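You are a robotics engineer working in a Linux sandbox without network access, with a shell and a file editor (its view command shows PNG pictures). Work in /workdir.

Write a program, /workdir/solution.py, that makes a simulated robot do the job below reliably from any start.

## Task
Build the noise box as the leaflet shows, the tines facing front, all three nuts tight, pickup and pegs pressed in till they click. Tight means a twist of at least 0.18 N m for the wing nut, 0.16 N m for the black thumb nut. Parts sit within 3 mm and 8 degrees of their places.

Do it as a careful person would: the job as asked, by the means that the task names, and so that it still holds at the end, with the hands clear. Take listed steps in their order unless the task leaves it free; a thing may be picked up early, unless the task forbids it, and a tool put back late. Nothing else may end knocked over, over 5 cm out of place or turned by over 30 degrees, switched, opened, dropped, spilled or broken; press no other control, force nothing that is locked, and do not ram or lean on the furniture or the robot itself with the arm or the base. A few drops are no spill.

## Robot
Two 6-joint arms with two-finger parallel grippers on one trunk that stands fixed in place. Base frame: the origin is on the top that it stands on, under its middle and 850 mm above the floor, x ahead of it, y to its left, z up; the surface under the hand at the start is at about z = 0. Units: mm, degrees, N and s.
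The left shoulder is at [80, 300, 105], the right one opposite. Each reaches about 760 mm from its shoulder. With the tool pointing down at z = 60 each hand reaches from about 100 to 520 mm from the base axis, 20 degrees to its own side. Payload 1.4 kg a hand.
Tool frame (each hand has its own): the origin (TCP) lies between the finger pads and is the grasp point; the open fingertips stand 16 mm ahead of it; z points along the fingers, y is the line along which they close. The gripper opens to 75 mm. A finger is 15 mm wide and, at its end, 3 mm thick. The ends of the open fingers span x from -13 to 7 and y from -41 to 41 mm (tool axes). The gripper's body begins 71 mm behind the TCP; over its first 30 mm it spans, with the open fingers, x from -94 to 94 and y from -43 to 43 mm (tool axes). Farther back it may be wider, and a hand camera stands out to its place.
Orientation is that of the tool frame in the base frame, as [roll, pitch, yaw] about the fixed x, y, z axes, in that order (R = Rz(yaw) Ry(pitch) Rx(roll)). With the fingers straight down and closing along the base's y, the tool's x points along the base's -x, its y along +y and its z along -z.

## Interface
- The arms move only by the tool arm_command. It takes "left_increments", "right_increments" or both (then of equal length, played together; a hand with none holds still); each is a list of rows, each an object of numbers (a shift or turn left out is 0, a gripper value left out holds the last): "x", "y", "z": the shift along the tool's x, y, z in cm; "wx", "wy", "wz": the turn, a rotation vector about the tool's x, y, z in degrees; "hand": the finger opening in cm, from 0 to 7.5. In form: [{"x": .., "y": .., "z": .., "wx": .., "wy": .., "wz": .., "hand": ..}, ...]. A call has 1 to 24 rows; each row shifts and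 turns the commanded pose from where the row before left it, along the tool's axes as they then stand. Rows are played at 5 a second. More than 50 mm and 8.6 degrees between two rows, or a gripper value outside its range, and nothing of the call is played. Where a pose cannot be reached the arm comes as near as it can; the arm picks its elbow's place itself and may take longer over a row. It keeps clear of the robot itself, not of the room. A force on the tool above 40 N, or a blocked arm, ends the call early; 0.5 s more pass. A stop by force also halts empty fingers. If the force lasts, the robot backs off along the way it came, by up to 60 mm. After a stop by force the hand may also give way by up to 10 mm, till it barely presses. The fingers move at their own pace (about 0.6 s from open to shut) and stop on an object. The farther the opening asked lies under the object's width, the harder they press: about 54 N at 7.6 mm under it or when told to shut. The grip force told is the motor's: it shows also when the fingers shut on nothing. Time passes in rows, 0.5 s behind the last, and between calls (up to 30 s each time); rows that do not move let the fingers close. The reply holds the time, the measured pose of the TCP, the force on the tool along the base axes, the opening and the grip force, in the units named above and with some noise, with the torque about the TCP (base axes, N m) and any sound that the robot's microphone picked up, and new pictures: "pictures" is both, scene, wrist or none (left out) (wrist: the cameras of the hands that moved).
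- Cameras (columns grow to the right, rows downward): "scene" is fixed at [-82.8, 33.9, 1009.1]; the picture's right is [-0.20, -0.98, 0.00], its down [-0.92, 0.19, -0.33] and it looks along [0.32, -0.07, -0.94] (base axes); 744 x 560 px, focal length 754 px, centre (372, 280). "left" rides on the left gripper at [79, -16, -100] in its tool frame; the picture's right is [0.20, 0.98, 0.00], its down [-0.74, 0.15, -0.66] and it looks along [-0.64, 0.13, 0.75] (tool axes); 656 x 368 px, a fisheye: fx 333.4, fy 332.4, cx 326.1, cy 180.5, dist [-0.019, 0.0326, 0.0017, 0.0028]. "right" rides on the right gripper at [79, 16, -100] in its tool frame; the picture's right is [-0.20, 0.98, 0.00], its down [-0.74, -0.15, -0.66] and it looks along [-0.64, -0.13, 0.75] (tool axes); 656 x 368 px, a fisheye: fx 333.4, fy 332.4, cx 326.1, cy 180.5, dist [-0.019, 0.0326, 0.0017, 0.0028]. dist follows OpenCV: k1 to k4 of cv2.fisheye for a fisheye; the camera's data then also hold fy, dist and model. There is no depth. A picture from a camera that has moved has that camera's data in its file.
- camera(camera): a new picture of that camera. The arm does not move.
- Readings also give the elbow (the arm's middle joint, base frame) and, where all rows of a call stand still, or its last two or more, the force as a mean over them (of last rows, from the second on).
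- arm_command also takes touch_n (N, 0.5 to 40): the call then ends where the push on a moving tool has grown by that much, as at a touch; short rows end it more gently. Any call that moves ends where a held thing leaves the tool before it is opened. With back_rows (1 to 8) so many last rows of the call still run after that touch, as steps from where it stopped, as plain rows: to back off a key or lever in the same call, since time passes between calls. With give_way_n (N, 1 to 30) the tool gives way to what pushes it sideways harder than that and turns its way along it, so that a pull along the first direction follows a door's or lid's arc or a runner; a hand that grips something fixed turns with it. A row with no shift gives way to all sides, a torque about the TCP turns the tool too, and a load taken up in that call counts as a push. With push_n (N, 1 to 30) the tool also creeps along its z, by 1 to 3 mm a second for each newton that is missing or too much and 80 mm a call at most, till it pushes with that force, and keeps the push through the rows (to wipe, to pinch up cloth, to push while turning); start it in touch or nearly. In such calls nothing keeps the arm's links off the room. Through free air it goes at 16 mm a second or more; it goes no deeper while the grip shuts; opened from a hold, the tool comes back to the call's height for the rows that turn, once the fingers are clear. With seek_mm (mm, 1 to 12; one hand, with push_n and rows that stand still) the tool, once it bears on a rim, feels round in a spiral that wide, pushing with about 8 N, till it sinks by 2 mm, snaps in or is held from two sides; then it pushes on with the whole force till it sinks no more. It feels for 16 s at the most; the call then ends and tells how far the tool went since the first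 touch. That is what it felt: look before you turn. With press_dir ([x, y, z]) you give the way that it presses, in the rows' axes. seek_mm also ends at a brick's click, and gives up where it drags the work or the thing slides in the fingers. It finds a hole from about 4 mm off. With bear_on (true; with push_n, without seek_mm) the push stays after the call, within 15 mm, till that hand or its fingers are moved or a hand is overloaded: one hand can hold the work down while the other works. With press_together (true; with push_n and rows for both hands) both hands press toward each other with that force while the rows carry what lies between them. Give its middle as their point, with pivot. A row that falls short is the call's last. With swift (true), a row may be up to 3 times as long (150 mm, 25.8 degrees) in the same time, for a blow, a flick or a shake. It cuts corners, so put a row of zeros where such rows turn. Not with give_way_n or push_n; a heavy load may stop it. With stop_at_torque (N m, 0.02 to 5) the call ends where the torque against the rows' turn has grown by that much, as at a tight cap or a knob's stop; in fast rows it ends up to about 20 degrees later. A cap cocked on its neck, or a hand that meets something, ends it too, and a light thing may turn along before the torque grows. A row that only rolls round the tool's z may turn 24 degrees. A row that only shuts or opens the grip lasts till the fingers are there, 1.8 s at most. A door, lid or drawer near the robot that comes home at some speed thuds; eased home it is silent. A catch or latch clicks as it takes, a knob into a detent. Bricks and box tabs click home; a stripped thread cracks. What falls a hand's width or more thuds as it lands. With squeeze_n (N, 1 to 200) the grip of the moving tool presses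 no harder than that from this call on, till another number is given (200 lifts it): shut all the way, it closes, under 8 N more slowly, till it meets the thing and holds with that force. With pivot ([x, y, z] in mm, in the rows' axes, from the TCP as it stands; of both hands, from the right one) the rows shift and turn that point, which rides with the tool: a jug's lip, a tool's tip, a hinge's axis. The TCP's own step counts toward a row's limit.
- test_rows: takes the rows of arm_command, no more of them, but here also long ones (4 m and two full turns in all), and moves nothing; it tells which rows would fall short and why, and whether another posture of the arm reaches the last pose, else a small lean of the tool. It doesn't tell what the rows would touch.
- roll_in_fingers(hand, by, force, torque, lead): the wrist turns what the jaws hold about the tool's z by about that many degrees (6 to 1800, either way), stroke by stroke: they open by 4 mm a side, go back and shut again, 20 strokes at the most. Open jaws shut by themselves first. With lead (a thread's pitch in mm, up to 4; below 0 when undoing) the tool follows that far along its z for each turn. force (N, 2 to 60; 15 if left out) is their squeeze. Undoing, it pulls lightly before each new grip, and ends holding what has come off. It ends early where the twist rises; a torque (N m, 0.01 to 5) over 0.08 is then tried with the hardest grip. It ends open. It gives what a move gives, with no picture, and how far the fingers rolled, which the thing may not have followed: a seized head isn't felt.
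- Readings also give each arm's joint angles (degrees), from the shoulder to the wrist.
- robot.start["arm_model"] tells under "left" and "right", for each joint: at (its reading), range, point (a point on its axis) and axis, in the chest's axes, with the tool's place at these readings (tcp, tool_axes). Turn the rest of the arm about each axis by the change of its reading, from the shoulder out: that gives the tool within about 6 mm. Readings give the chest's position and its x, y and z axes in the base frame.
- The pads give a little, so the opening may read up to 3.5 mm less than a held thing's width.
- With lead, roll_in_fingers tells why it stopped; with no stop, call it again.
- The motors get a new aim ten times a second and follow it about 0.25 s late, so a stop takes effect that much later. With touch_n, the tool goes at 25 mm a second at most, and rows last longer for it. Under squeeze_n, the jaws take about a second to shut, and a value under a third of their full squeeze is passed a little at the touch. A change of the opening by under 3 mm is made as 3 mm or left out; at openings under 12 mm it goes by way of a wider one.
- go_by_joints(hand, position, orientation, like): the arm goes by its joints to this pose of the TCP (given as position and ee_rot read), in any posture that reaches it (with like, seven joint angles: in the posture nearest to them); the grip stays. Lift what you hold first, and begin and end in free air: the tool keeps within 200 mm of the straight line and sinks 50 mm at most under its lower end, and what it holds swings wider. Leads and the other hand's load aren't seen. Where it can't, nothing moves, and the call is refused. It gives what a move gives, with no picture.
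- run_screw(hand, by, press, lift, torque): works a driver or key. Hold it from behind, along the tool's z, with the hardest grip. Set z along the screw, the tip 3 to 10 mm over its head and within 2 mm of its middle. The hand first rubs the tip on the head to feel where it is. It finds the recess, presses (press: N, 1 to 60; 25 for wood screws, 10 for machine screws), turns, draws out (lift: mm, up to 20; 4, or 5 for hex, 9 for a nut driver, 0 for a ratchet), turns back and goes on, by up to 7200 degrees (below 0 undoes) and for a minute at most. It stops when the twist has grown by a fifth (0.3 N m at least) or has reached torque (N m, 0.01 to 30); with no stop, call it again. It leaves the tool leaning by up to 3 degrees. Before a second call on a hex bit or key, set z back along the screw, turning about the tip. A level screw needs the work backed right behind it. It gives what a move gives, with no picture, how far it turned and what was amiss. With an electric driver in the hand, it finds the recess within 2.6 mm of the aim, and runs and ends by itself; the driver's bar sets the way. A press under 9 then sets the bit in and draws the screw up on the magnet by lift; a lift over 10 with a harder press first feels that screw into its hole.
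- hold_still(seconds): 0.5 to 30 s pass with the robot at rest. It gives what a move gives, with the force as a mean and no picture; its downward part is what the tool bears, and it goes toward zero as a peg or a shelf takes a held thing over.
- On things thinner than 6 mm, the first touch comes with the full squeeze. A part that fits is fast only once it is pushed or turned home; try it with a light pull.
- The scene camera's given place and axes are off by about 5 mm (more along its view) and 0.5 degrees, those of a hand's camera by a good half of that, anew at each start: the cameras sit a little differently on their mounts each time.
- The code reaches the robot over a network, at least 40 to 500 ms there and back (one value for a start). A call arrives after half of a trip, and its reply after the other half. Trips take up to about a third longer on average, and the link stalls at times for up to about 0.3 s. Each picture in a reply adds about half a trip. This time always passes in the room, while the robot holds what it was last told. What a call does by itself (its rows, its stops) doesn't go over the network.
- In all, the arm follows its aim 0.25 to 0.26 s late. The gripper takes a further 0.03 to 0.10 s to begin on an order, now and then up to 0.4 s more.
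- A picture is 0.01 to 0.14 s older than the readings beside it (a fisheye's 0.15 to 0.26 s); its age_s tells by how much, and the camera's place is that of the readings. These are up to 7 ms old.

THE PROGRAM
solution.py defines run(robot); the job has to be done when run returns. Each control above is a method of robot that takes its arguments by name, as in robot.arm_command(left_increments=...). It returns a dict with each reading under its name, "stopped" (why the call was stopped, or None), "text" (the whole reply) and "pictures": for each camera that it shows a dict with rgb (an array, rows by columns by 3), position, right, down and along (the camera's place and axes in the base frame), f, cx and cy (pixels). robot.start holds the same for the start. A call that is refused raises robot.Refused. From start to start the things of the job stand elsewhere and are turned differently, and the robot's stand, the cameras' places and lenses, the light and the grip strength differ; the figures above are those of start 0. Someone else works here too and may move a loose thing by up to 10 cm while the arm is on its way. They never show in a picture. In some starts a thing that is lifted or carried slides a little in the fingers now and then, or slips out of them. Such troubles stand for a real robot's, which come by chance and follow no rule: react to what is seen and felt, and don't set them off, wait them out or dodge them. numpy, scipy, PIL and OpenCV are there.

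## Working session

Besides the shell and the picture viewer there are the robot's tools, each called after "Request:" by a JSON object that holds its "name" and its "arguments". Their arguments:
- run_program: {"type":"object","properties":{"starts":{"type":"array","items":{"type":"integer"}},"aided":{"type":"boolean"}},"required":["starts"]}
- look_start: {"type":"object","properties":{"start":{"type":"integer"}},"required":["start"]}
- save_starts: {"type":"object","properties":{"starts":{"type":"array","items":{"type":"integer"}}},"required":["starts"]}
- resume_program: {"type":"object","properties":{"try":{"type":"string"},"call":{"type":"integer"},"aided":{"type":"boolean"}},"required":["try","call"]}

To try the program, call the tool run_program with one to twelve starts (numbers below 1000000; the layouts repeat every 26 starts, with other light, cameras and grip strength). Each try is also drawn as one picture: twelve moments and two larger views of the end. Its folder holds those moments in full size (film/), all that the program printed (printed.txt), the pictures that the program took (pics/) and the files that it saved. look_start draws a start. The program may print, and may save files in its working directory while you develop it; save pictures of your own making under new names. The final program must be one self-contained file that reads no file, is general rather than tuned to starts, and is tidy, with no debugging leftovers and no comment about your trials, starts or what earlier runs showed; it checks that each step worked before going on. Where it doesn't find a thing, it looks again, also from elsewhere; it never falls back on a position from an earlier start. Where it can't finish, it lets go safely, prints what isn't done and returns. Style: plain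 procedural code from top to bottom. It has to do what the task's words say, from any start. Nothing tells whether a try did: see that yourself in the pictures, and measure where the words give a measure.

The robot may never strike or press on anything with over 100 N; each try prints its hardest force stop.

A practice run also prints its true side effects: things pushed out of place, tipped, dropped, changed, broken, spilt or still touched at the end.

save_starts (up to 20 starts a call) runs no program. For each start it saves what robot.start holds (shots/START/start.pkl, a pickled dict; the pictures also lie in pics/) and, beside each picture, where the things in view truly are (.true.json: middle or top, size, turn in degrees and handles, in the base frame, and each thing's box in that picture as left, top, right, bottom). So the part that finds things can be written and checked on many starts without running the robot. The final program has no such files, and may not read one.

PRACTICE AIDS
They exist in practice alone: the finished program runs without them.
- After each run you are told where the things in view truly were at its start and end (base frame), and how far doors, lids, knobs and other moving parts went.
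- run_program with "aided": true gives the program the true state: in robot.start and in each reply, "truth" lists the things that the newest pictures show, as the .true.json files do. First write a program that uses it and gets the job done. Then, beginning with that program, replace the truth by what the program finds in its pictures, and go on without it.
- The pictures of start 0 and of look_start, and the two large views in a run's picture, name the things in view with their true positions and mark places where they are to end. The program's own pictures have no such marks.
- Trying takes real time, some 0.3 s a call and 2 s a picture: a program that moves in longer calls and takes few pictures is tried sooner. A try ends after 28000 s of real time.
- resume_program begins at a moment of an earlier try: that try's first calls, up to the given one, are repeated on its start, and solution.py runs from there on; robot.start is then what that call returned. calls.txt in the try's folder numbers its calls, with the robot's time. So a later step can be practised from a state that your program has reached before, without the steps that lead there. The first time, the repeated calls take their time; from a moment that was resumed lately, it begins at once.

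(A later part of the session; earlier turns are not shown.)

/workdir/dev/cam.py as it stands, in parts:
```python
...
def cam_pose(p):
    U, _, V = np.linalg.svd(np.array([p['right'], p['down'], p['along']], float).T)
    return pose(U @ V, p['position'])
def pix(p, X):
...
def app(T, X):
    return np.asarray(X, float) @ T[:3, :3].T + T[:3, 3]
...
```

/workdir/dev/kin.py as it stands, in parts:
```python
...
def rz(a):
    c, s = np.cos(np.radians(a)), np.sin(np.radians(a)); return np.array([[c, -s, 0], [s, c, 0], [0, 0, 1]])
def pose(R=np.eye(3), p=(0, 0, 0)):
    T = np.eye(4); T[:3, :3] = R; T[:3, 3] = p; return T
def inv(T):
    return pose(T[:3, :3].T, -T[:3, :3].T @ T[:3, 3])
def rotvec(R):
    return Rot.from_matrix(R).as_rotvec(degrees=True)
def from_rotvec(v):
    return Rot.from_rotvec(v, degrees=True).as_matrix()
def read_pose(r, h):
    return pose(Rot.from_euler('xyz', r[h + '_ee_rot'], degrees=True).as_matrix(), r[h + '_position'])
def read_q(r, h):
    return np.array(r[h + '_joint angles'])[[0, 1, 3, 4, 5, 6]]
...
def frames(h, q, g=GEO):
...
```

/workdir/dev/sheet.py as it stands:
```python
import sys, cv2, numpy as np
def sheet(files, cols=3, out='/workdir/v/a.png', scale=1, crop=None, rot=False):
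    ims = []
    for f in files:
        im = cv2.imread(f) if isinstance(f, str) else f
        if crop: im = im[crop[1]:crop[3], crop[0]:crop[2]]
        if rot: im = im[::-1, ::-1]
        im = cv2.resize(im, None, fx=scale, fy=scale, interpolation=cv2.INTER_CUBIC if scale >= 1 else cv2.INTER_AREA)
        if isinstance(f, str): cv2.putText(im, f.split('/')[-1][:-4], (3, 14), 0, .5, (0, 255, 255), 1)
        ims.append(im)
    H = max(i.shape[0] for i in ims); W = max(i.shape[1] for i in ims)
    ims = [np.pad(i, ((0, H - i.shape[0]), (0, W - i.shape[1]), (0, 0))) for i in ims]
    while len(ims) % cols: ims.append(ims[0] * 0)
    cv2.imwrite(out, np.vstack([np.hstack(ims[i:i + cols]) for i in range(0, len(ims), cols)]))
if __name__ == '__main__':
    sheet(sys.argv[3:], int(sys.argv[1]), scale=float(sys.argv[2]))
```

Request:
{"name": "run_program", "arguments": {"starts": [0,5,7,11], "aided": true}}

```text
start 0: the program ran to its end; ended at 576 s after 298 calls; force stops 0; side effects: none; picture: runs/007_start0/film.png
truly, at the start (base frame, mm): noise box body middle [208.0, -22.0, 55.0], turned -92.0 degrees; walnut bridge middle [323.0, -348.0, 5.0], turned -50.0 degrees; tine comb middle [361.0, 123.0, 5.0], turned -69.0 degrees; long black sleeve middle [152.0, -227.0, 15.0], turned -116.0 degrees; large bell middle [167.0, -288.0, 12.0], turned -103.0 degrees; short white sleeve middle [205.0, -225.0, 11.0], turned -102.0 degrees; small bell middle [447.0, -238.0, 10.0], turned -80.0 degrees; wing nut middle [390.0, -24.0, 9.0], turned -53.0 degrees; wing nut middle [376.0, -71.0, 9.0], turned 29.0 degrees; orange pickup middle [387.0, -169.0, 11.0], turned -111.0 degrees; black thumb nut middle [314.0, -214.0, 5.0], turned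 -69.0 degrees; short spring peg middle [220.0, 186.0, 36.0], turned -69.0 degrees; long spring peg middle [245.0, 242.0, 50.0], turned -69.0 degrees; red tone peg middle [163.0, 211.0, 35.0], turned -69.0 degrees; yellow tone peg middle [261.0, 201.0, 43.0], turned -69.0 degrees; green tone peg middle [179.0, 170.0, 51.0], turned -69.0 degrees
truly, at the end (base frame, mm): noise box body middle [208.0, -22.0, 55.0], turned -92.0 degrees; walnut bridge middle [323.0, -348.0, 5.0], turned -50.0 degrees; tine comb middle [361.0, 123.0, 5.0], turned -69.0 degrees; long black sleeve middle [152.0, -227.0, 15.0], turned -116.0 degrees; large bell middle [167.0, -288.0, 12.0], turned -103.0 degrees; short white sleeve middle [205.0, -225.0, 11.0], turned -102.0 degrees; small bell middle [447.0, -238.0, 10.0], turned -80.0 degrees; wing nut middle [390.0, -24.0, 9.0], turned -53.0 degrees; wing nut middle [376.0, -71.0, 9.0], turned 29.0 degrees; orange pickup middle [387.0, -169.0, 11.0], turned -111.0 degrees; black thumb nut middle [314.0, -214.0, 5.0], turned -69.0 degrees; short spring peg middle [220.0, 186.0, 36.0], turned -69.0 degrees; long spring peg middle [245.0, 242.0, 50.0], turned -69.0 degrees; red tone peg middle [163.0, 211.0, 35.0], turned -69.0 degrees; yellow tone peg middle [261.0, 201.0, 43.0], turned -69.0 degrees; green tone peg middle [179.0, 170.0, 51.0], turned -69.0 degrees

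start 5: the program ran to its end; ended at 495 s after 298 calls; force stops 0; side effects: none; picture: runs/007_start5/film.png
truly, at the start (base frame, mm): noise box body middle [260.0, -25.0, 55.0], turned -90.0 degrees; walnut bridge middle [389.0, -339.0, 5.0], turned -77.0 degrees; tine comb middle [426.0, 91.0, 5.0], turned -65.0 degrees; long black sleeve middle [357.0, -197.0, 15.0], turned -126.0 degrees; large bell middle [162.0, -258.0, 12.0], turned -89.0 degrees; short white sleeve middle [394.0, -202.0, 11.0], turned -96.0 degrees; small bell middle [501.0, -238.0, 10.0], turned -74.0 degrees; wing nut middle [391.0, -5.0, 9.0], turned -30.0 degrees; wing nut middle [430.0, -99.0, 9.0], turned 39.0 degrees; orange pickup middle [430.0, -155.0, 11.0], turned -92.0 degrees; black thumb nut middle [280.0, -258.0, 5.0], turned -59.0 degrees; short spring peg middle [231.0, 157.0, 36.0], turned -79.0 degrees; long spring peg middle [266.0, 209.0, 50.0], turned -79.0 degrees; red tone peg middle [179.0, 192.0, 35.0], turned -79.0 degrees; yellow tone peg middle [274.0, 166.0, 43.0], turned -79.0 degrees; green tone peg middle [188.0, 149.0, 51.0], turned -79.0 degrees
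truly, at the end (base frame, mm): noise box body middle [260.0, -25.0, 55.0], turned -90.0 degrees; walnut bridge middle [389.0, -339.0, 5.0], turned -77.0 degrees; tine comb middle [426.0, 91.0, 5.0], turned -65.0 degrees; long black sleeve middle [357.0, -197.0, 15.0], turned -126.0 degrees; large bell middle [162.0, -258.0, 12.0], turned -89.0 degrees; short white sleeve middle [394.0, -202.0, 11.0], turned -96.0 degrees; small bell middle [501.0, -238.0, 10.0], turned -74.0 degrees; wing nut middle [391.0, -5.0, 9.0], turned -30.0 degrees; wing nut middle [430.0, -99.0, 9.0], turned 39.0 degrees; orange pickup middle [430.0, -155.0, 11.0], turned -92.0 degrees; black thumb nut middle [280.0, -258.0, 5.0], turned -59.0 degrees; short spring peg middle [231.0, 157.0, 36.0], turned -79.0 degrees; long spring peg middle [266.0, 209.0, 50.0], turned -79.0 degrees; red tone peg middle [179.0, 192.0, 35.0], turned -79.0 degrees; yellow tone peg middle [274.0, 166.0, 43.0], turned -79.0 degrees; green tone peg middle [188.0, 149.0, 51.0], turned -79.0 degrees

start 7: the program ran to its end; ended at 523 s after 298 calls; force stops 0; side effects: none; picture: runs/007_start7/film.png
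truly, at the start (base frame, mm): noise box body middle [197.0, -7.0, 55.0], turned -74.0 degrees; walnut bridge middle [348.0, -293.0, 5.0], turned -89.0 degrees; tine comb middle [392.0, 127.0, 5.0], turned -92.0 degrees; long black sleeve middle [215.0, -191.0, 15.0], turned -107.0 degrees; large bell middle [195.0, -314.0, 12.0], turned -93.0 degrees; short white sleeve middle [201.0, -231.0, 11.0], turned -113.0 degrees; small bell middle [284.0, -350.0, 10.0], turned -115.0 degrees; wing nut middle [387.0, -11.0, 9.0], turned 15.0 degrees; wing nut middle [380.0, -104.0, 9.0], turned -18.0 degrees; orange pickup middle [392.0, -161.0, 11.0], turned -81.0 degrees; black thumb nut middle [297.0, -251.0, 5.0], turned -84.0 degrees; short spring peg middle [305.0, 227.0, 36.0], turned -89.0 degrees; long spring peg middle [348.0, 272.0, 50.0], turned -89.0 degrees; red tone peg middle [260.0, 270.0, 35.0], turned -89.0 degrees; yellow tone peg middle [349.0, 228.0, 43.0], turned -89.0 degrees; green tone peg middle [261.0, 226.0, 51.0], turned -89.0 degrees
truly, at the end (base frame, mm): noise box body middle [197.0, -7.0, 55.0], turned -74.0 degrees; walnut bridge middle [348.0, -293.0, 5.0], turned -89.0 degrees; tine comb middle [392.0, 127.0, 5.0], turned -92.0 degrees; long black sleeve middle [215.0, -191.0, 15.0], turned -107.0 degrees; large bell middle [195.0, -314.0, 12.0], turned -93.0 degrees; short white sleeve middle [201.0, -231.0, 11.0], turned -113.0 degrees; small bell middle [284.0, -350.0, 10.0], turned -115.0 degrees; wing nut middle [387.0, -11.0, 9.0], turned 15.0 degrees; wing nut middle [380.0, -104.0, 9.0], turned -18.0 degrees; orange pickup middle [392.0, -161.0, 11.0], turned -81.0 degrees; black thumb nut middle [297.0, -251.0, 5.0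], turned -84.0 degrees; short spring peg middle [305.0, 227.0, 36.0], turned -89.0 degrees; long spring peg middle [348.0, 272.0, 50.0], turned -89.0 degrees; red tone peg middle [260.0, 270.0, 35.0], turned -89.0 degrees; yellow tone peg middle [349.0, 228.0, 43.0], turned -89.0 degrees; green tone peg middle [261.0, 226.0, 51.0], turned -89.0 degrees

start 11: the program ran to its end; ended at 470 s after 298 calls; force stops 0; side effects: none; picture: runs/007_start11/film.png
truly, at the start (base frame, mm): noise box body middle [196.0, -32.0, 55.0], turned -114.0 degrees; walnut bridge middle [397.0, -288.0, 5.0], turned -89.0 degrees; tine comb middle [412.0, 116.0, 5.0], turned -106.0 degrees; long black sleeve middle [190.0, -226.0, 15.0], turned -94.0 degrees; large bell middle [159.0, -315.0, 12.0], turned -71.0 degrees; short white sleeve middle [365.0, -145.0, 11.0], turned -94.0 degrees; small bell middle [251.0, -272.0, 10.0], turned -89.0 degrees; wing nut middle [430.0, -27.0, 9.0], turned -23.0 degrees; wing nut middle [397.0, -87.0, 9.0], turned 8.0 degrees; orange pickup middle [394.0, -187.0, 11.0], turned -98.0 degrees; black thumb nut middle [338.0, -227.0, 5.0], turned -115.0 degrees; short spring peg middle [282.0, 193.0, 36.0], turned -75.0 degrees; long spring peg middle [313.0, 247.0, 50.0], turned -75.0 degrees; red tone peg middle [228.0, 224.0, 35.0], turned -75.0 degrees; yellow tone peg middle [324.0, 204.0, 43.0], turned -75.0 degrees; green tone peg middle [239.0, 181.0, 51.0], turned -75.0 degrees
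truly, at the end (base frame, mm): noise box body middle [196.0, -32.0, 55.0], turned -114.0 degrees; walnut bridge middle [397.0, -288.0, 5.0], turned -89.0 degrees; tine comb middle [412.0, 116.0, 5.0], turned -106.0 degrees; long black sleeve middle [190.0, -226.0, 15.0], turned -94.0 degrees; large bell middle [159.0, -315.0, 12.0], turned -71.0 degrees; short white sleeve middle [365.0, -145.0, 11.0], turned -94.0 degrees; small bell middle [251.0, -272.0, 10.0], turned -89.0 degrees; wing nut middle [430.0, -27.0, 9.0], turned -23.0 degrees; wing nut middle [397.0, -87.0, 9.0], turned 8.0 degrees; orange pickup middle [394.0, -187.0, 11.0], turned -98.0 degrees; black thumb nut middle [338.0, -227.0, 5.0], turned -115.0 degrees; short spring peg middle [282.0, 193.0, 36.0], turned -75.0 degrees; long spring peg middle [313.0, 247.0, 50.0], turned -75.0 degrees; red tone peg middle [228.0, 224.0, 35.0], turned -75.0 degrees; yellow tone peg middle [324.0, 204.0, 43.0], turned -75.0 degrees; green tone peg middle [239.0, 181.0, 51.0], turned -75.0 degrees
```

```bash
cd /workdir; ls runs; cat runs/00[789]*/printed.txt runs/01*/printed.txt
```

```text
003_start9
004_start0
005_start0
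006_start0
007_start0
007_start11
007_start5
007_start7cat: 'runs/01*/printed.txt': No such file or directory
```

```bash
cd /workdir; python3 - <<'EOF'
import sys; sys.path.insert(0,'dev')
from sheet import *
r='runs/006_start0/'
def c(f,x,y,w=200,h=130): return cv2.resize(cv2.imread(r+f)[y:y+h,x:x+w][::-1,::-1],None,fx=3.3,fy=3.3,interpolation=cv2.INTER_CUBIC)
sheet([c('p003_left.png',245,40),c('p002_left.png',275,40),c('p004_left.png',210,20),c('p008_left.png',240,15),c('p009_left.png',230,50),c('p009_left.png',456,40),c('p009_left.png',456,120),c('p010_left.png',456,20),c('p019_right.png',456,90)],3)
EOF
```

```text
(no output)
```

View /workdir/v/a.png

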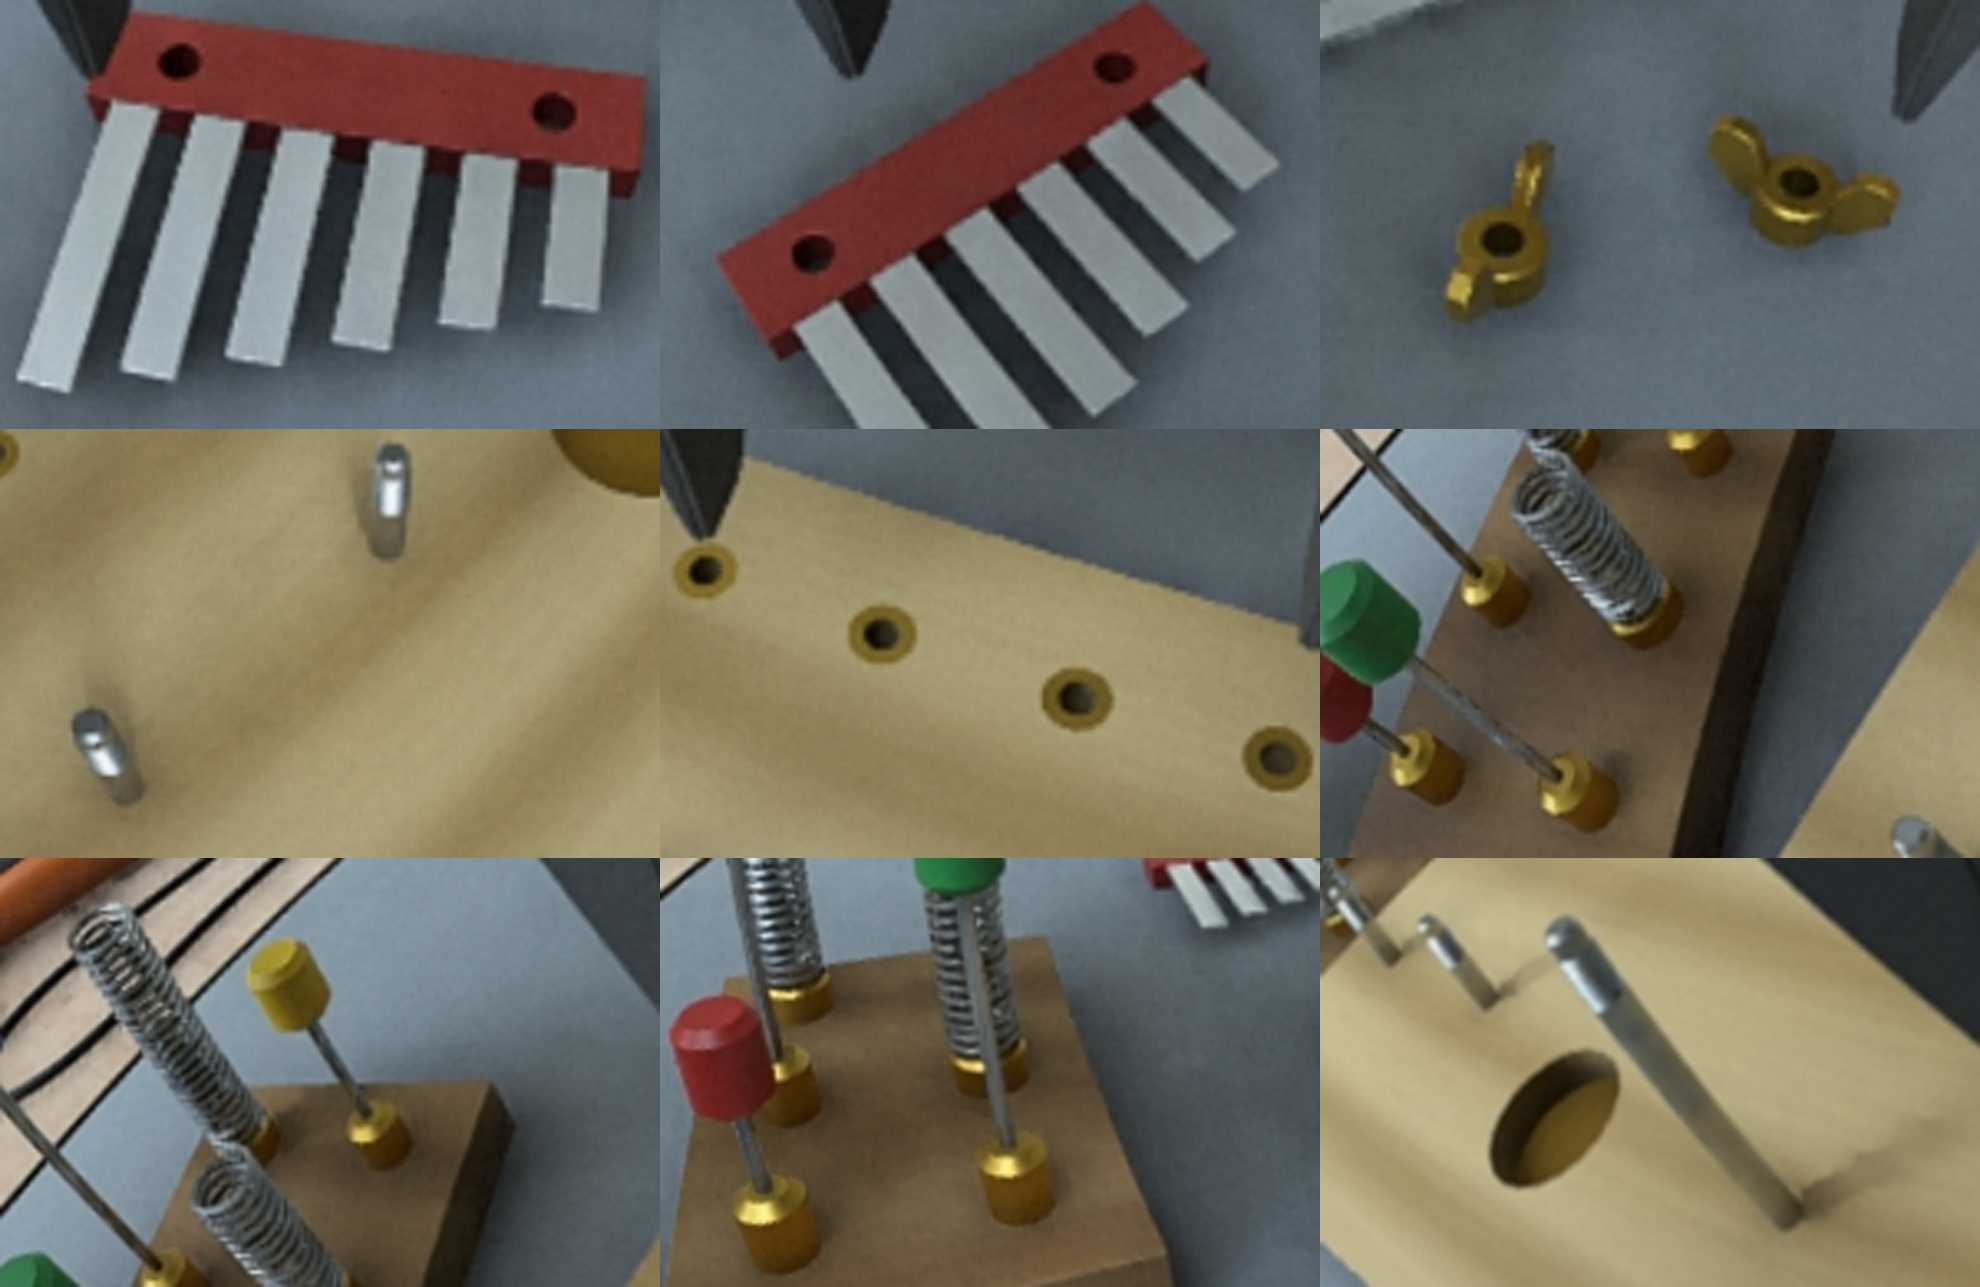

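```bash
cd /workdir/dev; cat > fit0.py <<'EOF'
from cam import *
import pickle
np.set_printoptions(precision=2, suppress=True, linewidth=200)
def load(run):
    L = pickle.load(open(f'/workdir/runs/{run}/log.pkl', 'rb')); out = []
    for i, d in enumerate(L):
        if 'file' in d:
            h = d['file'][5:-4]; p = dict(d['pictures'][h]); p['rgb'] = cv2.imread(f'/workdir/runs/{run}/' + d['file'])[:, :, ::-1].copy()
            out.append(dict(h=h, p=p, d=d, i=i))
    return L, out
def twist(x):
    return pose(from_rotvec(x[3:6]), x[:3])
def circle(c, r, n):
    a = np.arange(n) * 2 * np.pi / n
    return np.array(c) + r * np.stack([np.cos(a), np.sin(a), a * 0], 1), np.stack([-np.sin(a), np.cos(a), a * 0], 1)
def line(a, b, n, m=0.03):
    a, b = np.array(a, float), np.array(b, float); t = np.linspace(m, 1 - m, n)[:, None]
    return a + t * (b - a), np.tile((b - a) / np.linalg.norm(b - a), (n, 1))
G0 = dict(slab=8., ring=5.5, ring2=6.5, rec=17., ru=14., rv=-30., sv=54., s0=-108., s1=-74., s2=-40., s3=-6., s4=52., s5=100., a0=-98., a1=-36., av=-12., pu=86., pv=-30., sr=3., W=130., H=80.)
def box_edges(eye, g):
    # z = 0 is the top; inside lies to the left of the tangent seen from above
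    out = []
    W, H = g['W'], g['H']
    C = [(-W, -H), (W, -H), (W, H), (-W, H)]
    for i in range(4):
        a, b = np.array(C[i]), np.array(C[(i + 1) % 4]); n = np.array([b[1] - a[1], a[0] - b[0]])
        z = -g['slab'] if n @ (eye[:2] - a) > 0 else 0
        out.append((*line([*a, z], [*b, z], 60 if i % 2 == 0 else 38), 0))
    for i in range(6):
        out.append((*circle((g[f's{i}'], g['sv'], 0), g['ring'] if i < 4 else g['ring2'], 14), 1))
    out.append((*circle((g['ru'], g['rv'], 0), g['rec'], 40), 2))
    for u, v, z in ((g['a0'], g['av'], 18), (g['a1'], g['av'], 18), (g['pu'], g['pv'], 64)):
        d = np.array([u, v]) - eye[:2]; d /= np.linalg.norm(d); n = np.array([d[1], -d[0]]) * g['sr']
        out.append((*line([u + n[0], v + n[1], 2], [u + n[0], v + n[1], z], z // 3), 3)); out.append((*line([u - n[0], v - n[1], z], [u - n[0], v - n[1], 2], z // 3), 3))
    return np.vstack([o[0] for o in out]), np.vstack([o[1] for o in out]), np.concatenate([np.full(len(o[0]), o[2]) for o in out])
def prep(p):
    if 'f32' not in p: p['f32'] = cv2.GaussianBlur(p['rgb'].astype(np.float32), (0, 0), 0.6)
    return p['f32']
def search(p, uv, n, kind, reach):
    st = 0.5 if reach <= 8 else 1.0
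    s = np.arange(-reach - 3, reach + 3.01, st); t = np.stack([-n[:, 1], n[:, 0]], 1)
    prof = 0
    for o in (-1, 0, 1):
        xy = (uv[:, None] + s[None, :, None] * n[:, None] + o * t[:, None]).astype(np.float32)
        prof = prof + cv2.remap(prep(p), xy[..., 0], xy[..., 1], cv2.INTER_LINEAR, borderMode=cv2.BORDER_REPLICATE) / 3
    R, Gc, B = prof[..., 0], prof[..., 1], prof[..., 2]; Y = prof.mean(-1)
    sat = (R - B) / (R + B + 10)
    k = int(1 / st); m = int(2.5 / st)
    def dif(a): return np.roll(a, -k, 1) - np.roll(a, k, 1)
    ins = lambda a: np.roll(a, m, 1); outs = lambda a: np.roll(a, -m, 1)
    wood = np.clip((sat - 0.05) / 0.06, 0, 1) * np.clip((Y - 55) / 25, 0, 1) * np.clip((Gc / (R + 1) - 0.72) / 0.08, 0, 1)
    mag = np.linalg.norm(dif(prof), axis=-1)
    sc = np.select([kind[:, None] == 0, kind[:, None] == 1, kind[:, None] == 2],
                   [mag * ins(wood) * (1 - 0.9 * outs(wood)), dif(B) * outs(wood) * (ins(sat) > outs(sat) + .04), mag * (dif(Y) > 0) * outs(wood) * (ins(sat) > 0.1)], dif(R - B) * outs(wood))
    e = int(3 / st); sc[:, :e] = 0; sc[:, -e:] = 0
    i = np.argmax(sc * np.exp(-0.5 * (s / reach) ** 2), 1).clip(2, len(s) - 3); r = np.arange(len(i)); best = sc[r, i]
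    raw = np.select([kind[:, None] == 1, kind[:, None] == 3], [dif(B), dif(R - B)], mag)
    for _ in range(2):
        i = (i + np.argmax(np.stack([raw[r, i - 1], raw[r, i], raw[r, i + 1]], 1), 1) - 1).clip(2, len(s) - 3)
    a, b, c = raw[r, i - 1], raw[r, i], raw[r, i + 1]
    off = s[i] + st * np.clip(0.5 * (a - c) / np.minimum(a - 2 * b + c, -1e-3), -1, 1)
    return off, best
def measure(p, X, g, reach):
    P, D, kind = box_edges(inv(X)[:3, 3], g)
    Pc = app(X, P); uv = pix(p, Pc); t = pix(p, app(X, P + 0.2 * D)) - uv; t /= np.linalg.norm(t, axis=1, keepdims=True)
    n = np.stack([-t[:, 1], t[:, 0]], 1)
    ok = (Pc[:, 2] > 10) & (uv[:, 0] > 3) & (uv[:, 1] > 3) & (uv[:, 0] < p['rgb'].shape[1] - 4) & (uv[:, 1] < p['rgb'].shape[0] - 4)
    if 'mask' in p: ok[ok] &= ~p['mask'][uv[ok, 1].astype(int), uv[ok, 0].astype(int)]
    if reach > 12: ok &= kind % 2 == 0
    idx = np.nonzero(ok)[0]
    off, best = search(p, uv[idx], n[idx], kind[idx], reach)
    good = best > 9; idx = idx[good]
    return idx, P[idx], n[idx], uv[idx] + n[idx] * off[good, None], kind[idx]
def fit(p, X, g=G0, reaches=(45, 35, 25, 16, 10, 6, 4, 3, 3), sig=(15, 15, 15, 5, 5, 5)):
    x = np.zeros(6); W0 = np.diag(1 / np.array(sig, float) ** 2); c = pose(p=(0, 0, 150)); f = lambda x: c @ twist(x) @ inv(c) @ X
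    for reach in reaches:
        idx, P, n, tg, kind = measure(p, f(x), g, reach)
        if len(P) < 10: return None
        for it in range(4):
            res = lambda x: ((pix(p, app(f(x), P)) - tg) * n).sum(1)
            r = res(x); J = np.stack([(res(x + e * 1e-3) - r) / 1e-3 for e in np.eye(6)], 1)
            sc = max(reach / (3 + 2 * it), 0.4); w = 1 / (1 + (r / sc) ** 2) ** 2 / sc ** 2
            Hs = J.T @ (J * w[:, None]) + W0
            x = x - np.linalg.solve(Hs, J.T @ (w * r) + W0 @ x)
    r = res(x)
    return dict(X=f(x), n=int((abs(r) < 1).sum()), rms=np.sqrt(np.mean(r[abs(r) < 1] ** 2)), idx=idx, nrm=n, tg=tg, r=r, kind=kind, cov=np.linalg.inv(Hs))
def draw(p, F, g=G0, k=2):
    im = cv2.resize(p['rgb'][:, :, ::-1], None, fx=k, fy=k, interpolation=cv2.INTER_CUBIC)
    for u in pix(p, app(F['X'], box_edges(inv(F['X'])[:3, 3], g)[0])): cv2.circle(im, tuple(np.round((u + .5) * k - .5).astype(int).tolist()), 1, (255, 0, 0), -1)
    for u, r in zip(F['tg'], F['r']): cv2.circle(im, tuple(np.round((u + .5) * k - .5).astype(int).tolist()), 1, (0, 255, 0) if abs(r) < 1 else (0, 0, 255), -1)
    return im
EOF
cat > t1.py <<'EOF'
from fit0 import *; from sheet import sheet
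allF = {}
for run in ('007_start0', '007_start5', '007_start7', '007_start11'):
    L, P = load(run); t = L[0]['truth'][0]; B = pose(rz(t['yaw']), t['centre'][:2] + [36])
    ims = []
    for e in P:
        F = fit(e['p'], inv(cam_pose(e['p'])) @ B); e['F'] = F
        if F is None: print('fail'); continue
        C = B @ inv(F['X']); T = read_pose(e['d'], e['h']); Tt = C @ inv(cam_pose(e['p'])) @ T
        if e['d']['tag'] == 'far' and run == '007_start0': print(e['h'], F['n'], round(F['rms'], 2), Tt[:3, 3] - T[:3, 3], rotvec(T[:3, :3].T @ Tt[:3, :3]), np.sqrt(np.diag(F['cov']))); ims.append(draw(e['p'], F))
    if run == '007_start0': sheet(ims[::8], 2, scale=.75)
    allF[run] = [dict(h=e['h'], i=e['i'], F=e['F'], p={k: v for k, v in e['p'].items() if k not in ('rgb', 'f32')}) for e in P]
pickle.dump(allF, open('allF.pkl', 'wb'))
EOF
time python3 t1.py
```

```text
left 270 0.36 [-0.08 -6.43 -9.49] [ 0.63 -1.46  0.83] [0.2  0.2  0.27 0.07 0.06 0.04]
left 262 0.34 [  4.41  -4.13 -11.39] [ 0.94 -1.36  0.51] [0.19 0.25 0.2  0.08 0.07 0.03]
left 169 0.21 [ -3.78  -8.85 -11.15] [-0.93 -0.67  0.18] [0.28 0.23 0.17 0.09 0.1  0.07]
left 238 0.26 [ -0.93  -7.38 -10.23] [-0.4  -1.48  0.78] [0.14 0.18 0.13 0.08 0.05 0.04]
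left 87 0.3 [ -9.18  -1.57 -17.44] [-4.21 -2.14 -0.5 ] [0.58 0.65 0.69 0.35 0.22 0.1 ]
left 218 0.22 [-2.95 -8.22 -7.53] [-0.8  -0.42  1.08] [0.17 0.1  0.13 0.04 0.05 0.06]
left 255 0.2 [-0.7  -7.72 -9.55] [-0.52 -1.3   0.56] [0.18 0.13 0.13 0.06 0.05 0.05]
left 219 0.24 [ -2.95  -8.84 -10.73] [-0.79 -1.04  0.3 ] [0.23 0.17 0.13 0.06 0.07 0.07]
left 231 0.22 [ -3.56  -9.44 -11.21] [-0.96 -0.63  0.79] [0.17 0.14 0.14 0.05 0.06 0.05]
left 212 0.35 [  3.1   -5.62 -12.39] [ 0.83 -0.24  0.26] [0.17 0.11 0.13 0.05 0.07 0.03]
left 201 0.22 [-1.63 -4.14 -8.35] [ 1.09 -1.2   0.56] [0.19 0.19 0.27 0.1  0.09 0.03]
left 133 0.2 [ -3.1   -7.2  -10.05] [-1.22 -0.38  0.7 ] [0.29 0.19 0.19 0.09 0.1  0.07]
left 261 0.27 [ -0.17  -7.75 -12.8 ] [ 0.04 -1.44  0.49] [0.19 0.22 0.09 0.07 0.06 0.04]
left 243 0.26 [-2.01 -6.24 -9.96] [ 0.54 -1.18  0.67] [0.14 0.11 0.15 0.06 0.06 0.03]
left 245 0.25 [ -0.94  -7.03 -11.71] [-0.05 -1.77  0.56] [0.16 0.16 0.1  0.08 0.07 0.03]
left 255 0.24 [-2.91 -7.74 -7.47] [-0.69 -0.98  0.97] [0.21 0.19 0.19 0.05 0.05 0.06]
left 190 0.24 [ 0.84 -5.07 -9.57] [ 0.93 -1.35  0.82] [0.16 0.17 0.31 0.11 0.1  0.03]
left 200 0.22 [ -3.71  -8.8  -10.5 ] [-1.07 -0.38  0.45] [0.21 0.16 0.18 0.07 0.06 0.06]
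left 251 0.25 [-2.85 -7.29 -8.82] [-0.02 -1.15  1.07] [0.17 0.12 0.1  0.05 0.06 0.04]
left 164 0.22 [-5.37 -9.34 -9.99] [-1.09 -0.41  0.72] [0.23 0.21 0.19 0.09 0.09 0.06]
left 202 0.26 [ -2.19  -8.81 -12.35] [-0.78 -0.89  0.24] [0.17 0.12 0.15 0.05 0.08 0.06]
left 252 0.25 [-0.3  -4.97 -8.79] [ 0.7  -1.37  0.73] [0.1  0.12 0.21 0.06 0.05 0.03]
right 238 0.29 [ -6.39   3.99 -12.04] [-0.95  0.19  0.36] [0.15 0.14 0.16 0.04 0.05 0.06]
right 202 0.29 [ -6.42   4.99 -11.24] [-1.06  0.15 -0.17] [0.27 0.19 0.16 0.06 0.09 0.06]
right 227 0.33 [ -3.14   4.33 -13.66] [-1.12  1.06  0.43] [0.11 0.11 0.09 0.05 0.05 0.03]
right 195 0.22 [ -8.72   4.18 -11.77] [-1.11 -0.43  0.22] [0.22 0.12 0.15 0.06 0.06 0.06]
right 216 0.21 [ -3.49   6.87 -12.35] [-1.46  0.5   0.54] [0.21 0.16 0.14 0.09 0.07 0.03]
right 200 0.24 [ -7.45   2.5  -11.54] [-0.82 -0.58  0.67] [0.2  0.12 0.15 0.06 0.06 0.06]
right 198 0.2 [ -0.57   6.37 -11.11] [-1.54  0.54  0.56] [0.2  0.14 0.17 0.1  0.09 0.03]
right 239 0.23 [ -1.73   5.85 -11.46] [-1.45  0.89  0.49] [0.12 0.14 0.19 0.08 0.05 0.03]
right 264 0.39 [ -5.98   6.43 -10.34] [-0.5  -0.16  0.51] [0.13 0.15 0.16 0.06 0.04 0.05]
right 194 0.25 [ -1.7    4.01 -13.29] [-0.78  0.89  0.32] [0.13 0.12 0.18 0.06 0.06 0.03]
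right 152 0.25 [ -4.24   4.43 -12.25] [-1.49 -0.09  0.31] [0.18 0.15 0.17 0.1  0.11 0.05]
right 208 0.21 [ -1.73   4.16 -13.47] [-0.94  0.95  0.41] [0.13 0.1  0.14 0.06 0.06 0.03]
right 189 0.36 [ -6.47   2.82 -11.05] [-3.02 -0.44  0.49] [0.39 0.3  0.23 0.09 0.14 0.08]
right 243 0.21 [ -4.9    6.5  -12.06] [-1.54 -0.14  0.61] [0.15 0.14 0.09 0.07 0.06 0.04]
right 244 0.26 [ -1.6    4.57 -12.75] [-1.4   0.43  0.9 ] [0.11 0.13 0.08 0.07 0.05 0.03]
right 203 0.42 [-12.8    1.31 -14.16] [-0.17 -1.55  0.7 ] [0.17 0.16 0.12 0.06 0.06 0.05]
right 256 0.28 [-6.05  6.77 -9.59] [-1.15 -0.25 -0.03] [0.17 0.11 0.12 0.05 0.05 0.05]
right 243 0.24 [ -0.48   4.67 -12.2 ] [-0.87  1.23  0.69] [0.13 0.12 0.11 0.05 0.05 0.03]
right 247 0.3 [ -6.18   7.65 -11.42] [-1.23 -1.16  0.64] [0.19 0.12 0.14 0.05 0.06 0.05]
right 202 0.19 [ 2.32  3.34 -9.85] [-1.3   1.11  0.85] [0.19 0.14 0.17 0.1  0.08 0.03]
right 241 0.3 [ -3.25   5.76 -12.11] [-1.1   0.52  0.79] [0.15 0.18 0.11 0.07 0.05 0.04]
right 256 0.32 [-2.6   6.06 -9.57] [-1.18  0.77  0.18] [0.06 0.11 0.14 0.05 0.03 0.03]
real	0m16.994s
user	0m15.750s
sys	0m0.816s
```

View /workdir/v/a.png

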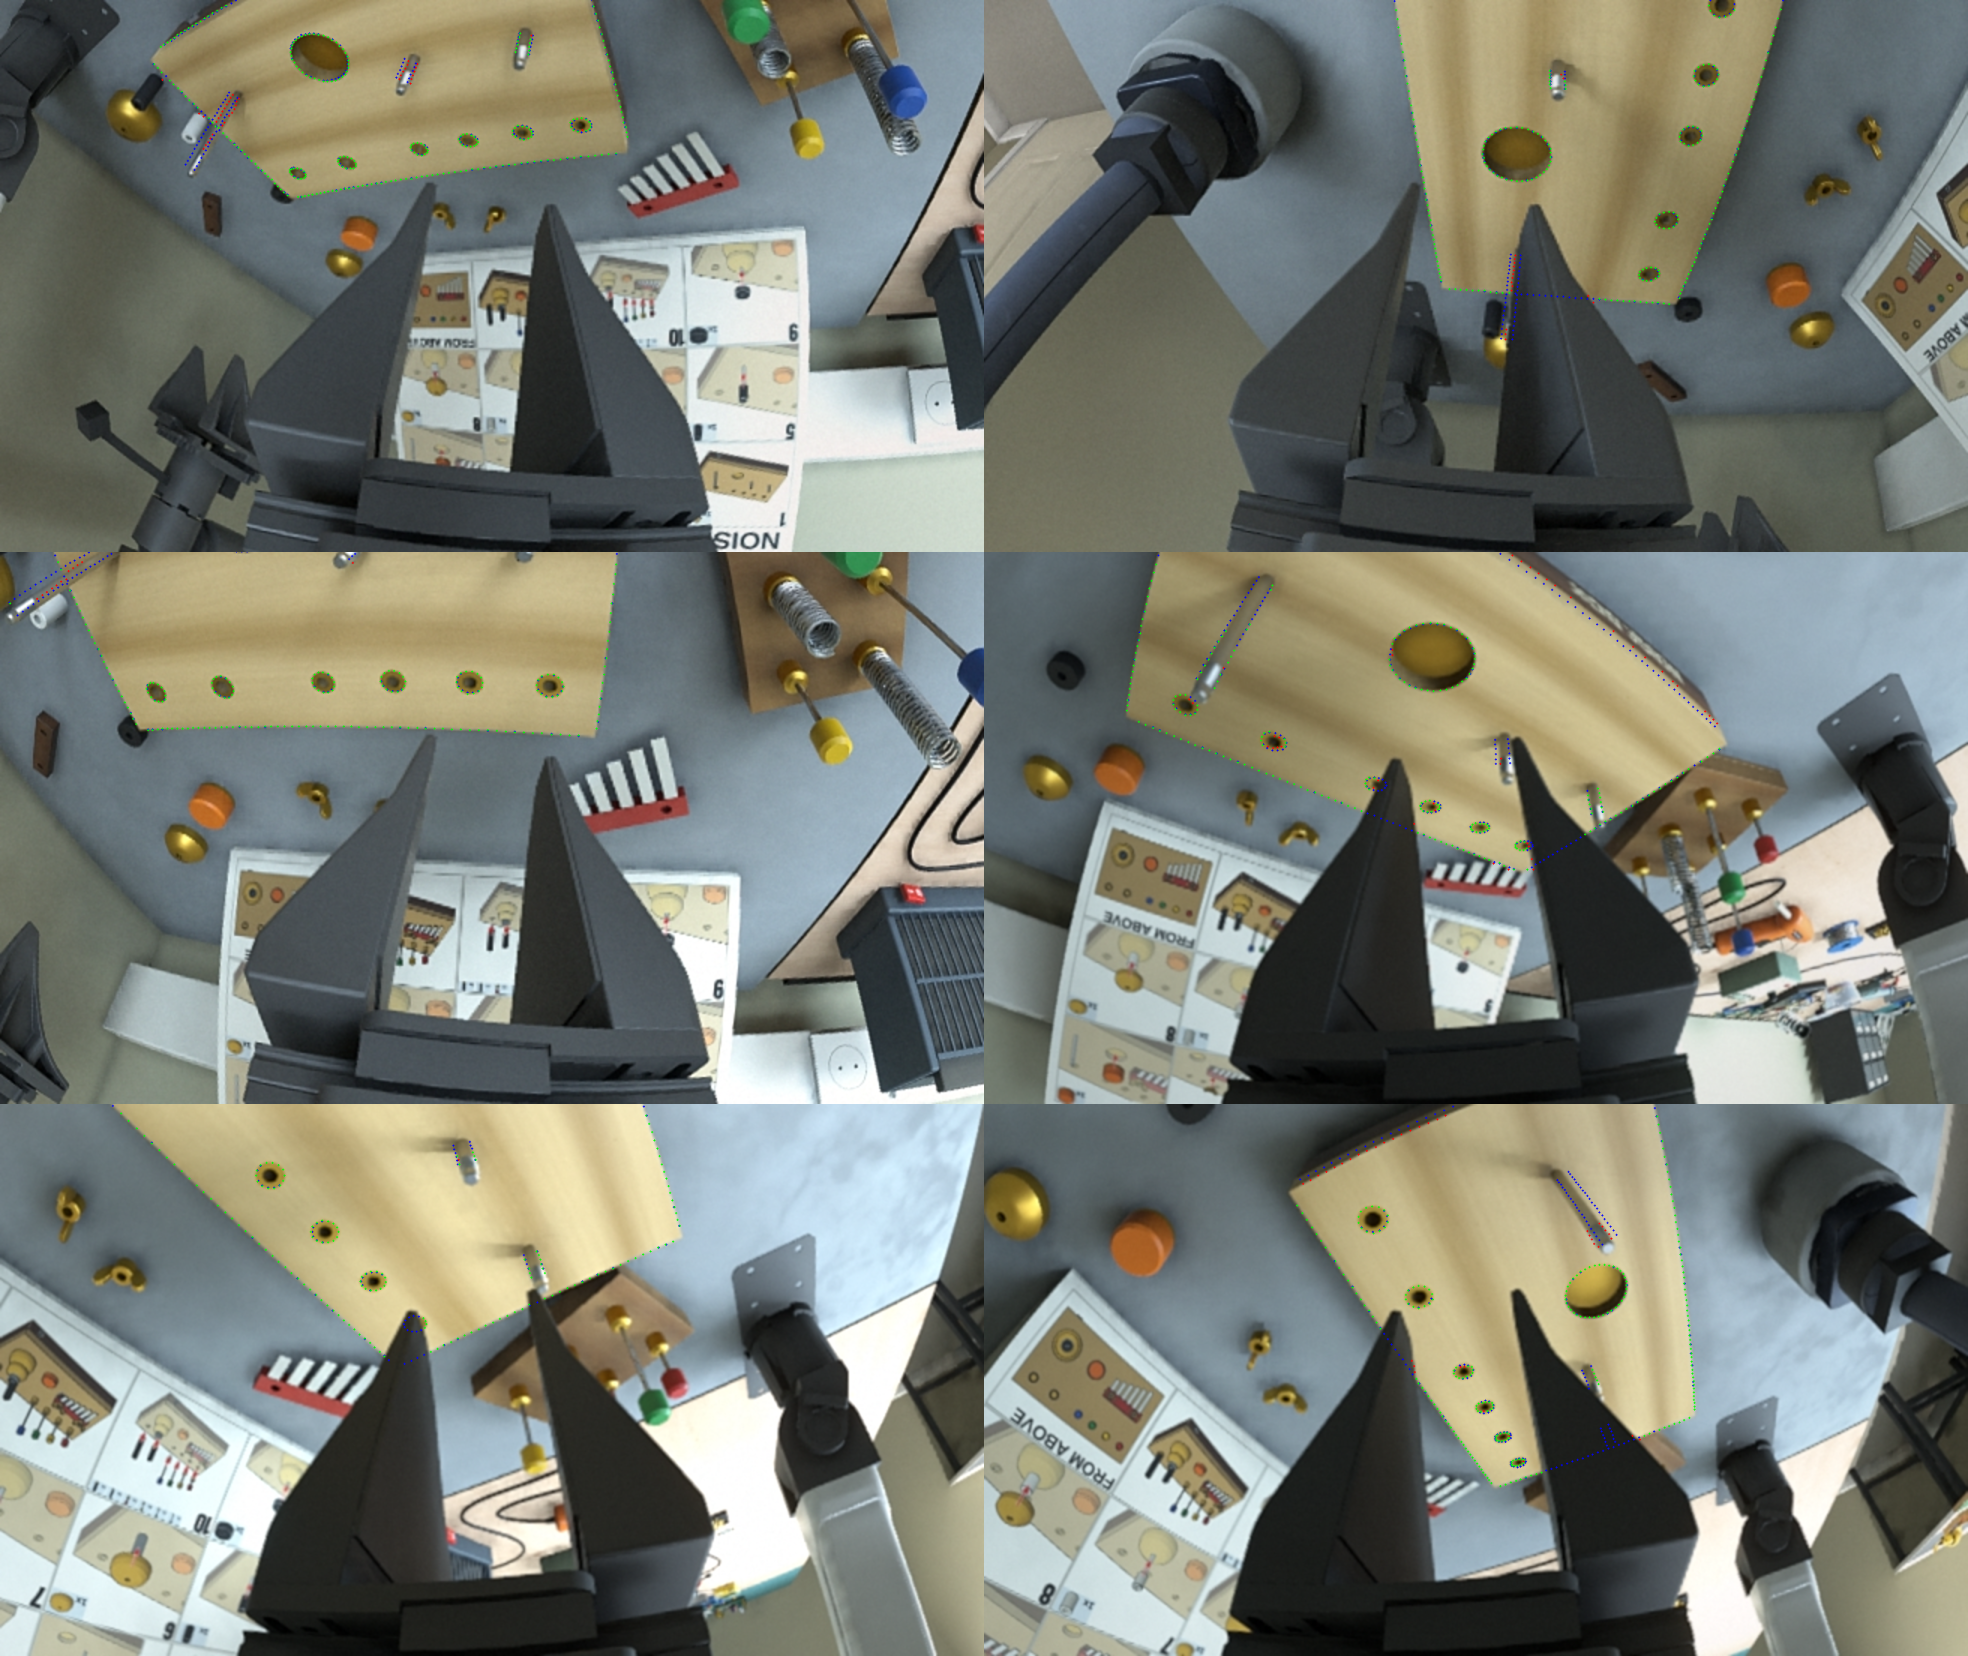

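```bash
cd /workdir/dev; cat > t2.py <<'EOF'
from fit0 import *; import fit0
allF = pickle.load(open('allF.pkl', 'rb')); E = []
for run in allF:
    L, P = load(run)
    for e, f in zip(P, allF[run]):
        if f['F'] and e['d']['tag'] == 'far' and f['F']['n'] > 170 and f['F']['rms'] < .3: e['X'] = f['F']['X']; E.append(e)
g = dict(G0); free = [k for k in g if k not in ('W', 'H')] + ['H']
print(len(E))
c = pose(p=(0, 0, 150))
for rnd, reach in enumerate((6, 5, 4, 3, 3)):
    S = np.eye(len(free) + 2) * 1e-3; b = np.zeros(len(free) + 2)
    for e in E:
        F = fit(e['p'], e['X'], g, (reach, 3)); e['X'] = X = F['X']; eye = inv(X)[:3, 3]; p = e['p']
        idx, P, n, tg, kind = measure(p, X, g, reach)
        res = lambda x, gg: ((pix(p, app(c @ twist(x) @ inv(c) @ X, box_edges(eye, gg)[0][idx])) - tg) * n).sum(1)
        r = res(np.zeros(6), g); w = 1 / (1 + (r / (reach / 5)) ** 2) ** 2
        Jx = np.stack([(res(x * 1e-3, g) - r) / 1e-3 for x in np.eye(6)], 1)
        Jg = np.stack([(res(np.zeros(6), dict(g, **{k: g[k] + 1e-3})) - r) / 1e-3 for k in free] + [kind == 0, kind == 9], 1)
        A = np.linalg.inv(Jx.T @ (Jx * w[:, None]) + 1e-4 * np.eye(6)); Bm = Jg.T @ (Jx * w[:, None])
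        S += Jg.T @ (Jg * w[:, None]) - Bm @ A @ Bm.T; b += Jg.T @ (w * r) - Bm @ A @ (Jx.T @ (w * r))
    d = -np.linalg.solve(S, b)
    for k, x in zip(free, d): g[k] += x
    print({k: round(float(v), 2) for k, v in g.items()}, d[-2:])
pickle.dump(g, open('g.pkl', 'wb'))
EOF
time python3 t2.py
```

```text
105
{'slab': 11.32, 'ring': 5.6, 'ring2': 6.64, 'rec': 17.15, 'ru': 14.18, 'rv': -29.96, 'sv': 54.09, 's0': -107.91, 's1': -73.87, 's2': -39.83, 's3': -5.83, 's4': 52.14, 's5': 100.1, 'a0': -98.01, 'a1': -37.56, 'av': -12.1, 'pu': 86.04, 'pv': -29.46, 'sr': 2.87, 'W': 130.0, 'H': 79.97} [ 0.1 -0. ]
{'slab': 13.13, 'ring': 5.62, 'ring2': 6.65, 'rec': 17.16, 'ru': 14.19, 'rv': -29.97, 'sv': 54.07, 's0': -107.89, 's1': -73.85, 's2': -39.81, 's3': -5.82, 's4': 52.14, 's5': 100.07, 'a0': -98.01, 'a1': -37.81, 'av': -12.13, 'pu': 86.02, 'pv': -28.91, 'sr': 2.84, 'W': 130.0, 'H': 79.97} [ 0.06 -0.  ]
{'slab': 13.89, 'ring': 5.63, 'ring2': 6.65, 'rec': 17.17, 'ru': 14.18, 'rv': -29.97, 'sv': 54.05, 's0': -107.88, 's1': -73.84, 's2': -39.81, 's3': -5.82, 's4': 52.12, 's5': 100.05, 'a0': -98.01, 'a1': -37.88, 'av': -12.15, 'pu': 86.02, 'pv': -28.52, 'sr': 2.83, 'W': 130.0, 'H': 79.96} [ 0.04 -0.  ]
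{'slab': 14.18, 'ring': 5.64, 'ring2': 6.66, 'rec': 17.17, 'ru': 14.17, 'rv': -29.97, 'sv': 54.03, 's0': -107.88, 's1': -73.84, 's2': -39.81, 's3': -5.82, 's4': 52.12, 's5': 100.04, 'a0': -98.0, 'a1': -37.91, 'av': -12.15, 'pu': 86.01, 'pv': -28.35, 'sr': 2.83, 'W': 130.0, 'H': 79.96} [ 0.03 -0.  ]
{'slab': 14.3, 'ring': 5.65, 'ring2': 6.66, 'rec': 17.16, 'ru': 14.17, 'rv': -29.98, 'sv': 54.02, 's0': -107.87, 's1': -73.83, 's2': -39.8, 's3': -5.82, 's4': 52.12, 's5': 100.04, 'a0': -97.99, 'a1': -37.91, 'av': -12.15, 'pu': 86.0, 'pv': -28.27, 'sr': 2.83, 'W': 130.0, 'H': 79.95} [ 0.02 -0.  ]
real	0m15.026s
user	0m14.664s
sys	0m0.380s
```

```bash
cd /workdir/dev; sed -i "s/^G0 = .*/G0 = dict(slab=14., ring=5.7, ring2=6.7, rec=17.2, ru=14., rv=-30., sv=54., s0=-108., s1=-74., s2=-40., s3=-6., s4=52., s5=100., a0=-98., a1=-38., av=-12., pu=86., pv=-28., sr=2.85, W=130., H=80.)/" fit0.py; sed -i "s/; ims.append(draw(e\['p'\], F))//; s/.*sheet(ims.*//; s/if e\['d'\]\['tag'\] == 'far' and run == '007_start0'/if 0/" t1.py; python3 t1.py
cat > t3.py <<'EOF'
from fit0 import *
from scipy.optimize import least_squares
allF = pickle.load(open('allF.pkl', 'rb'))
def exact_q(d, h):
    q = read_q(d, h); T = read_pose(d, h); F, J = jac(h, q)
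    e = np.r_[T[:3, 3] - F[:3, 3], rotvec(T[:3, :3] @ F[:3, :3].T)]; w = np.r_[[1 / .12] * 3, [1 / .04] * 3]
    return q + np.linalg.lstsq(np.vstack([J * w[:, None], np.eye(6) / .035]), np.r_[e * w, np.zeros(6)], rcond=None)[0]
MOUNT = {h: pose(Rot.from_matrix([[0.2029 * s, -0.7385, -0.643], [0.9792, 0.1531 * s, 0.1332 * s], [0, -0.6567, 0.7542]]).as_matrix(), (78.8, -16.25 * s, -100.5)) for h, s in SIDE.items()}
def grav(h, q):
    F = frames(h, q); tau = np.zeros(6)
    M = [(1, 1.3, (0, 0, 132)), (2, 1.0, (122, 0, 50)), (3, .45, (10, 0, -50)), (4, .4, (0, 0, -15)), (5, .7, (-10, 0, -90))]
    for i, (k, s) in enumerate(AXES[h]):
        for l, m, c in M:
            if l >= i: tau[i] += s * F[i][:3, k] @ np.cross(app(F[l], c) - F[i][:3, 3], [0, 0, -9.81 * m]) / 1000
    return tau
out = {}
for run in allF:
    L = pickle.load(open(f'/workdir/runs/{run}/log.pkl', 'rb')); t = L[0]['truth'][0]
    for h in SIDE:
        E = [e for e in allF[run] if e['h'] == h and e['F'] and e['F']['n'] > 150 and e['F']['rms'] < .3]
        B = pose(rz(t['yaw']), t['centre'][:2] + [32])
        for e in E:
            d = L[e['i']]; e['q'] = exact_q(d, h); e['qc'] = ik(h, d['cmd'][h], e['q']); e['tag'] = d['tag']
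            e['qt'] = ik(h, B @ inv(e['F']['X']) @ inv(MOUNT[h]), e['q']); e['g'] = grav(h, e['q']); e['t'] = d['time_s']
        out[run, h] = E
pickle.dump(out, open('E.pkl', 'wb'))
W = 330; im = np.full((8 * 200, 6 * W, 3), 255, np.uint8)
for r, (k, E) in enumerate(out.items()):
    for j in range(6):
        cv2.rectangle(im, (j * W, r * 200), (j * W + W, r * 200 + 200), (0, 0, 0)); cv2.line(im, (j * W, r * 200 + 100), (j * W + W, r * 200 + 100), (200, 200, 200))
        x = np.array([e['g'][j] if j else e['q'][0] for e in E]); y = np.array([e['qt'][j] - e['q'][j] for e in E]); s = np.array([e['qc'][j] - e['q'][j] for e in E])
        cv2.putText(im, f'{k[0][4:]} {k[1]} j{j} x {x.min():.2f}..{x.max():.2f}', (j * W + 3, r * 200 + 12), 0, .4, (0, 0, 0))
        for a, b_, c in zip(x, y, s): cv2.circle(im, (int(j * W + 10 + (a - x.min()) / np.ptp(x) * (W - 20)), int(r * 200 + 100 - b_ * 33)), 3, (0, 0, 255) if c > 0 else (255, 0, 0), -1)
cv2.imwrite('../v/a.png', im)
EOF
python3 t3.py
```

```text
(no output)
```

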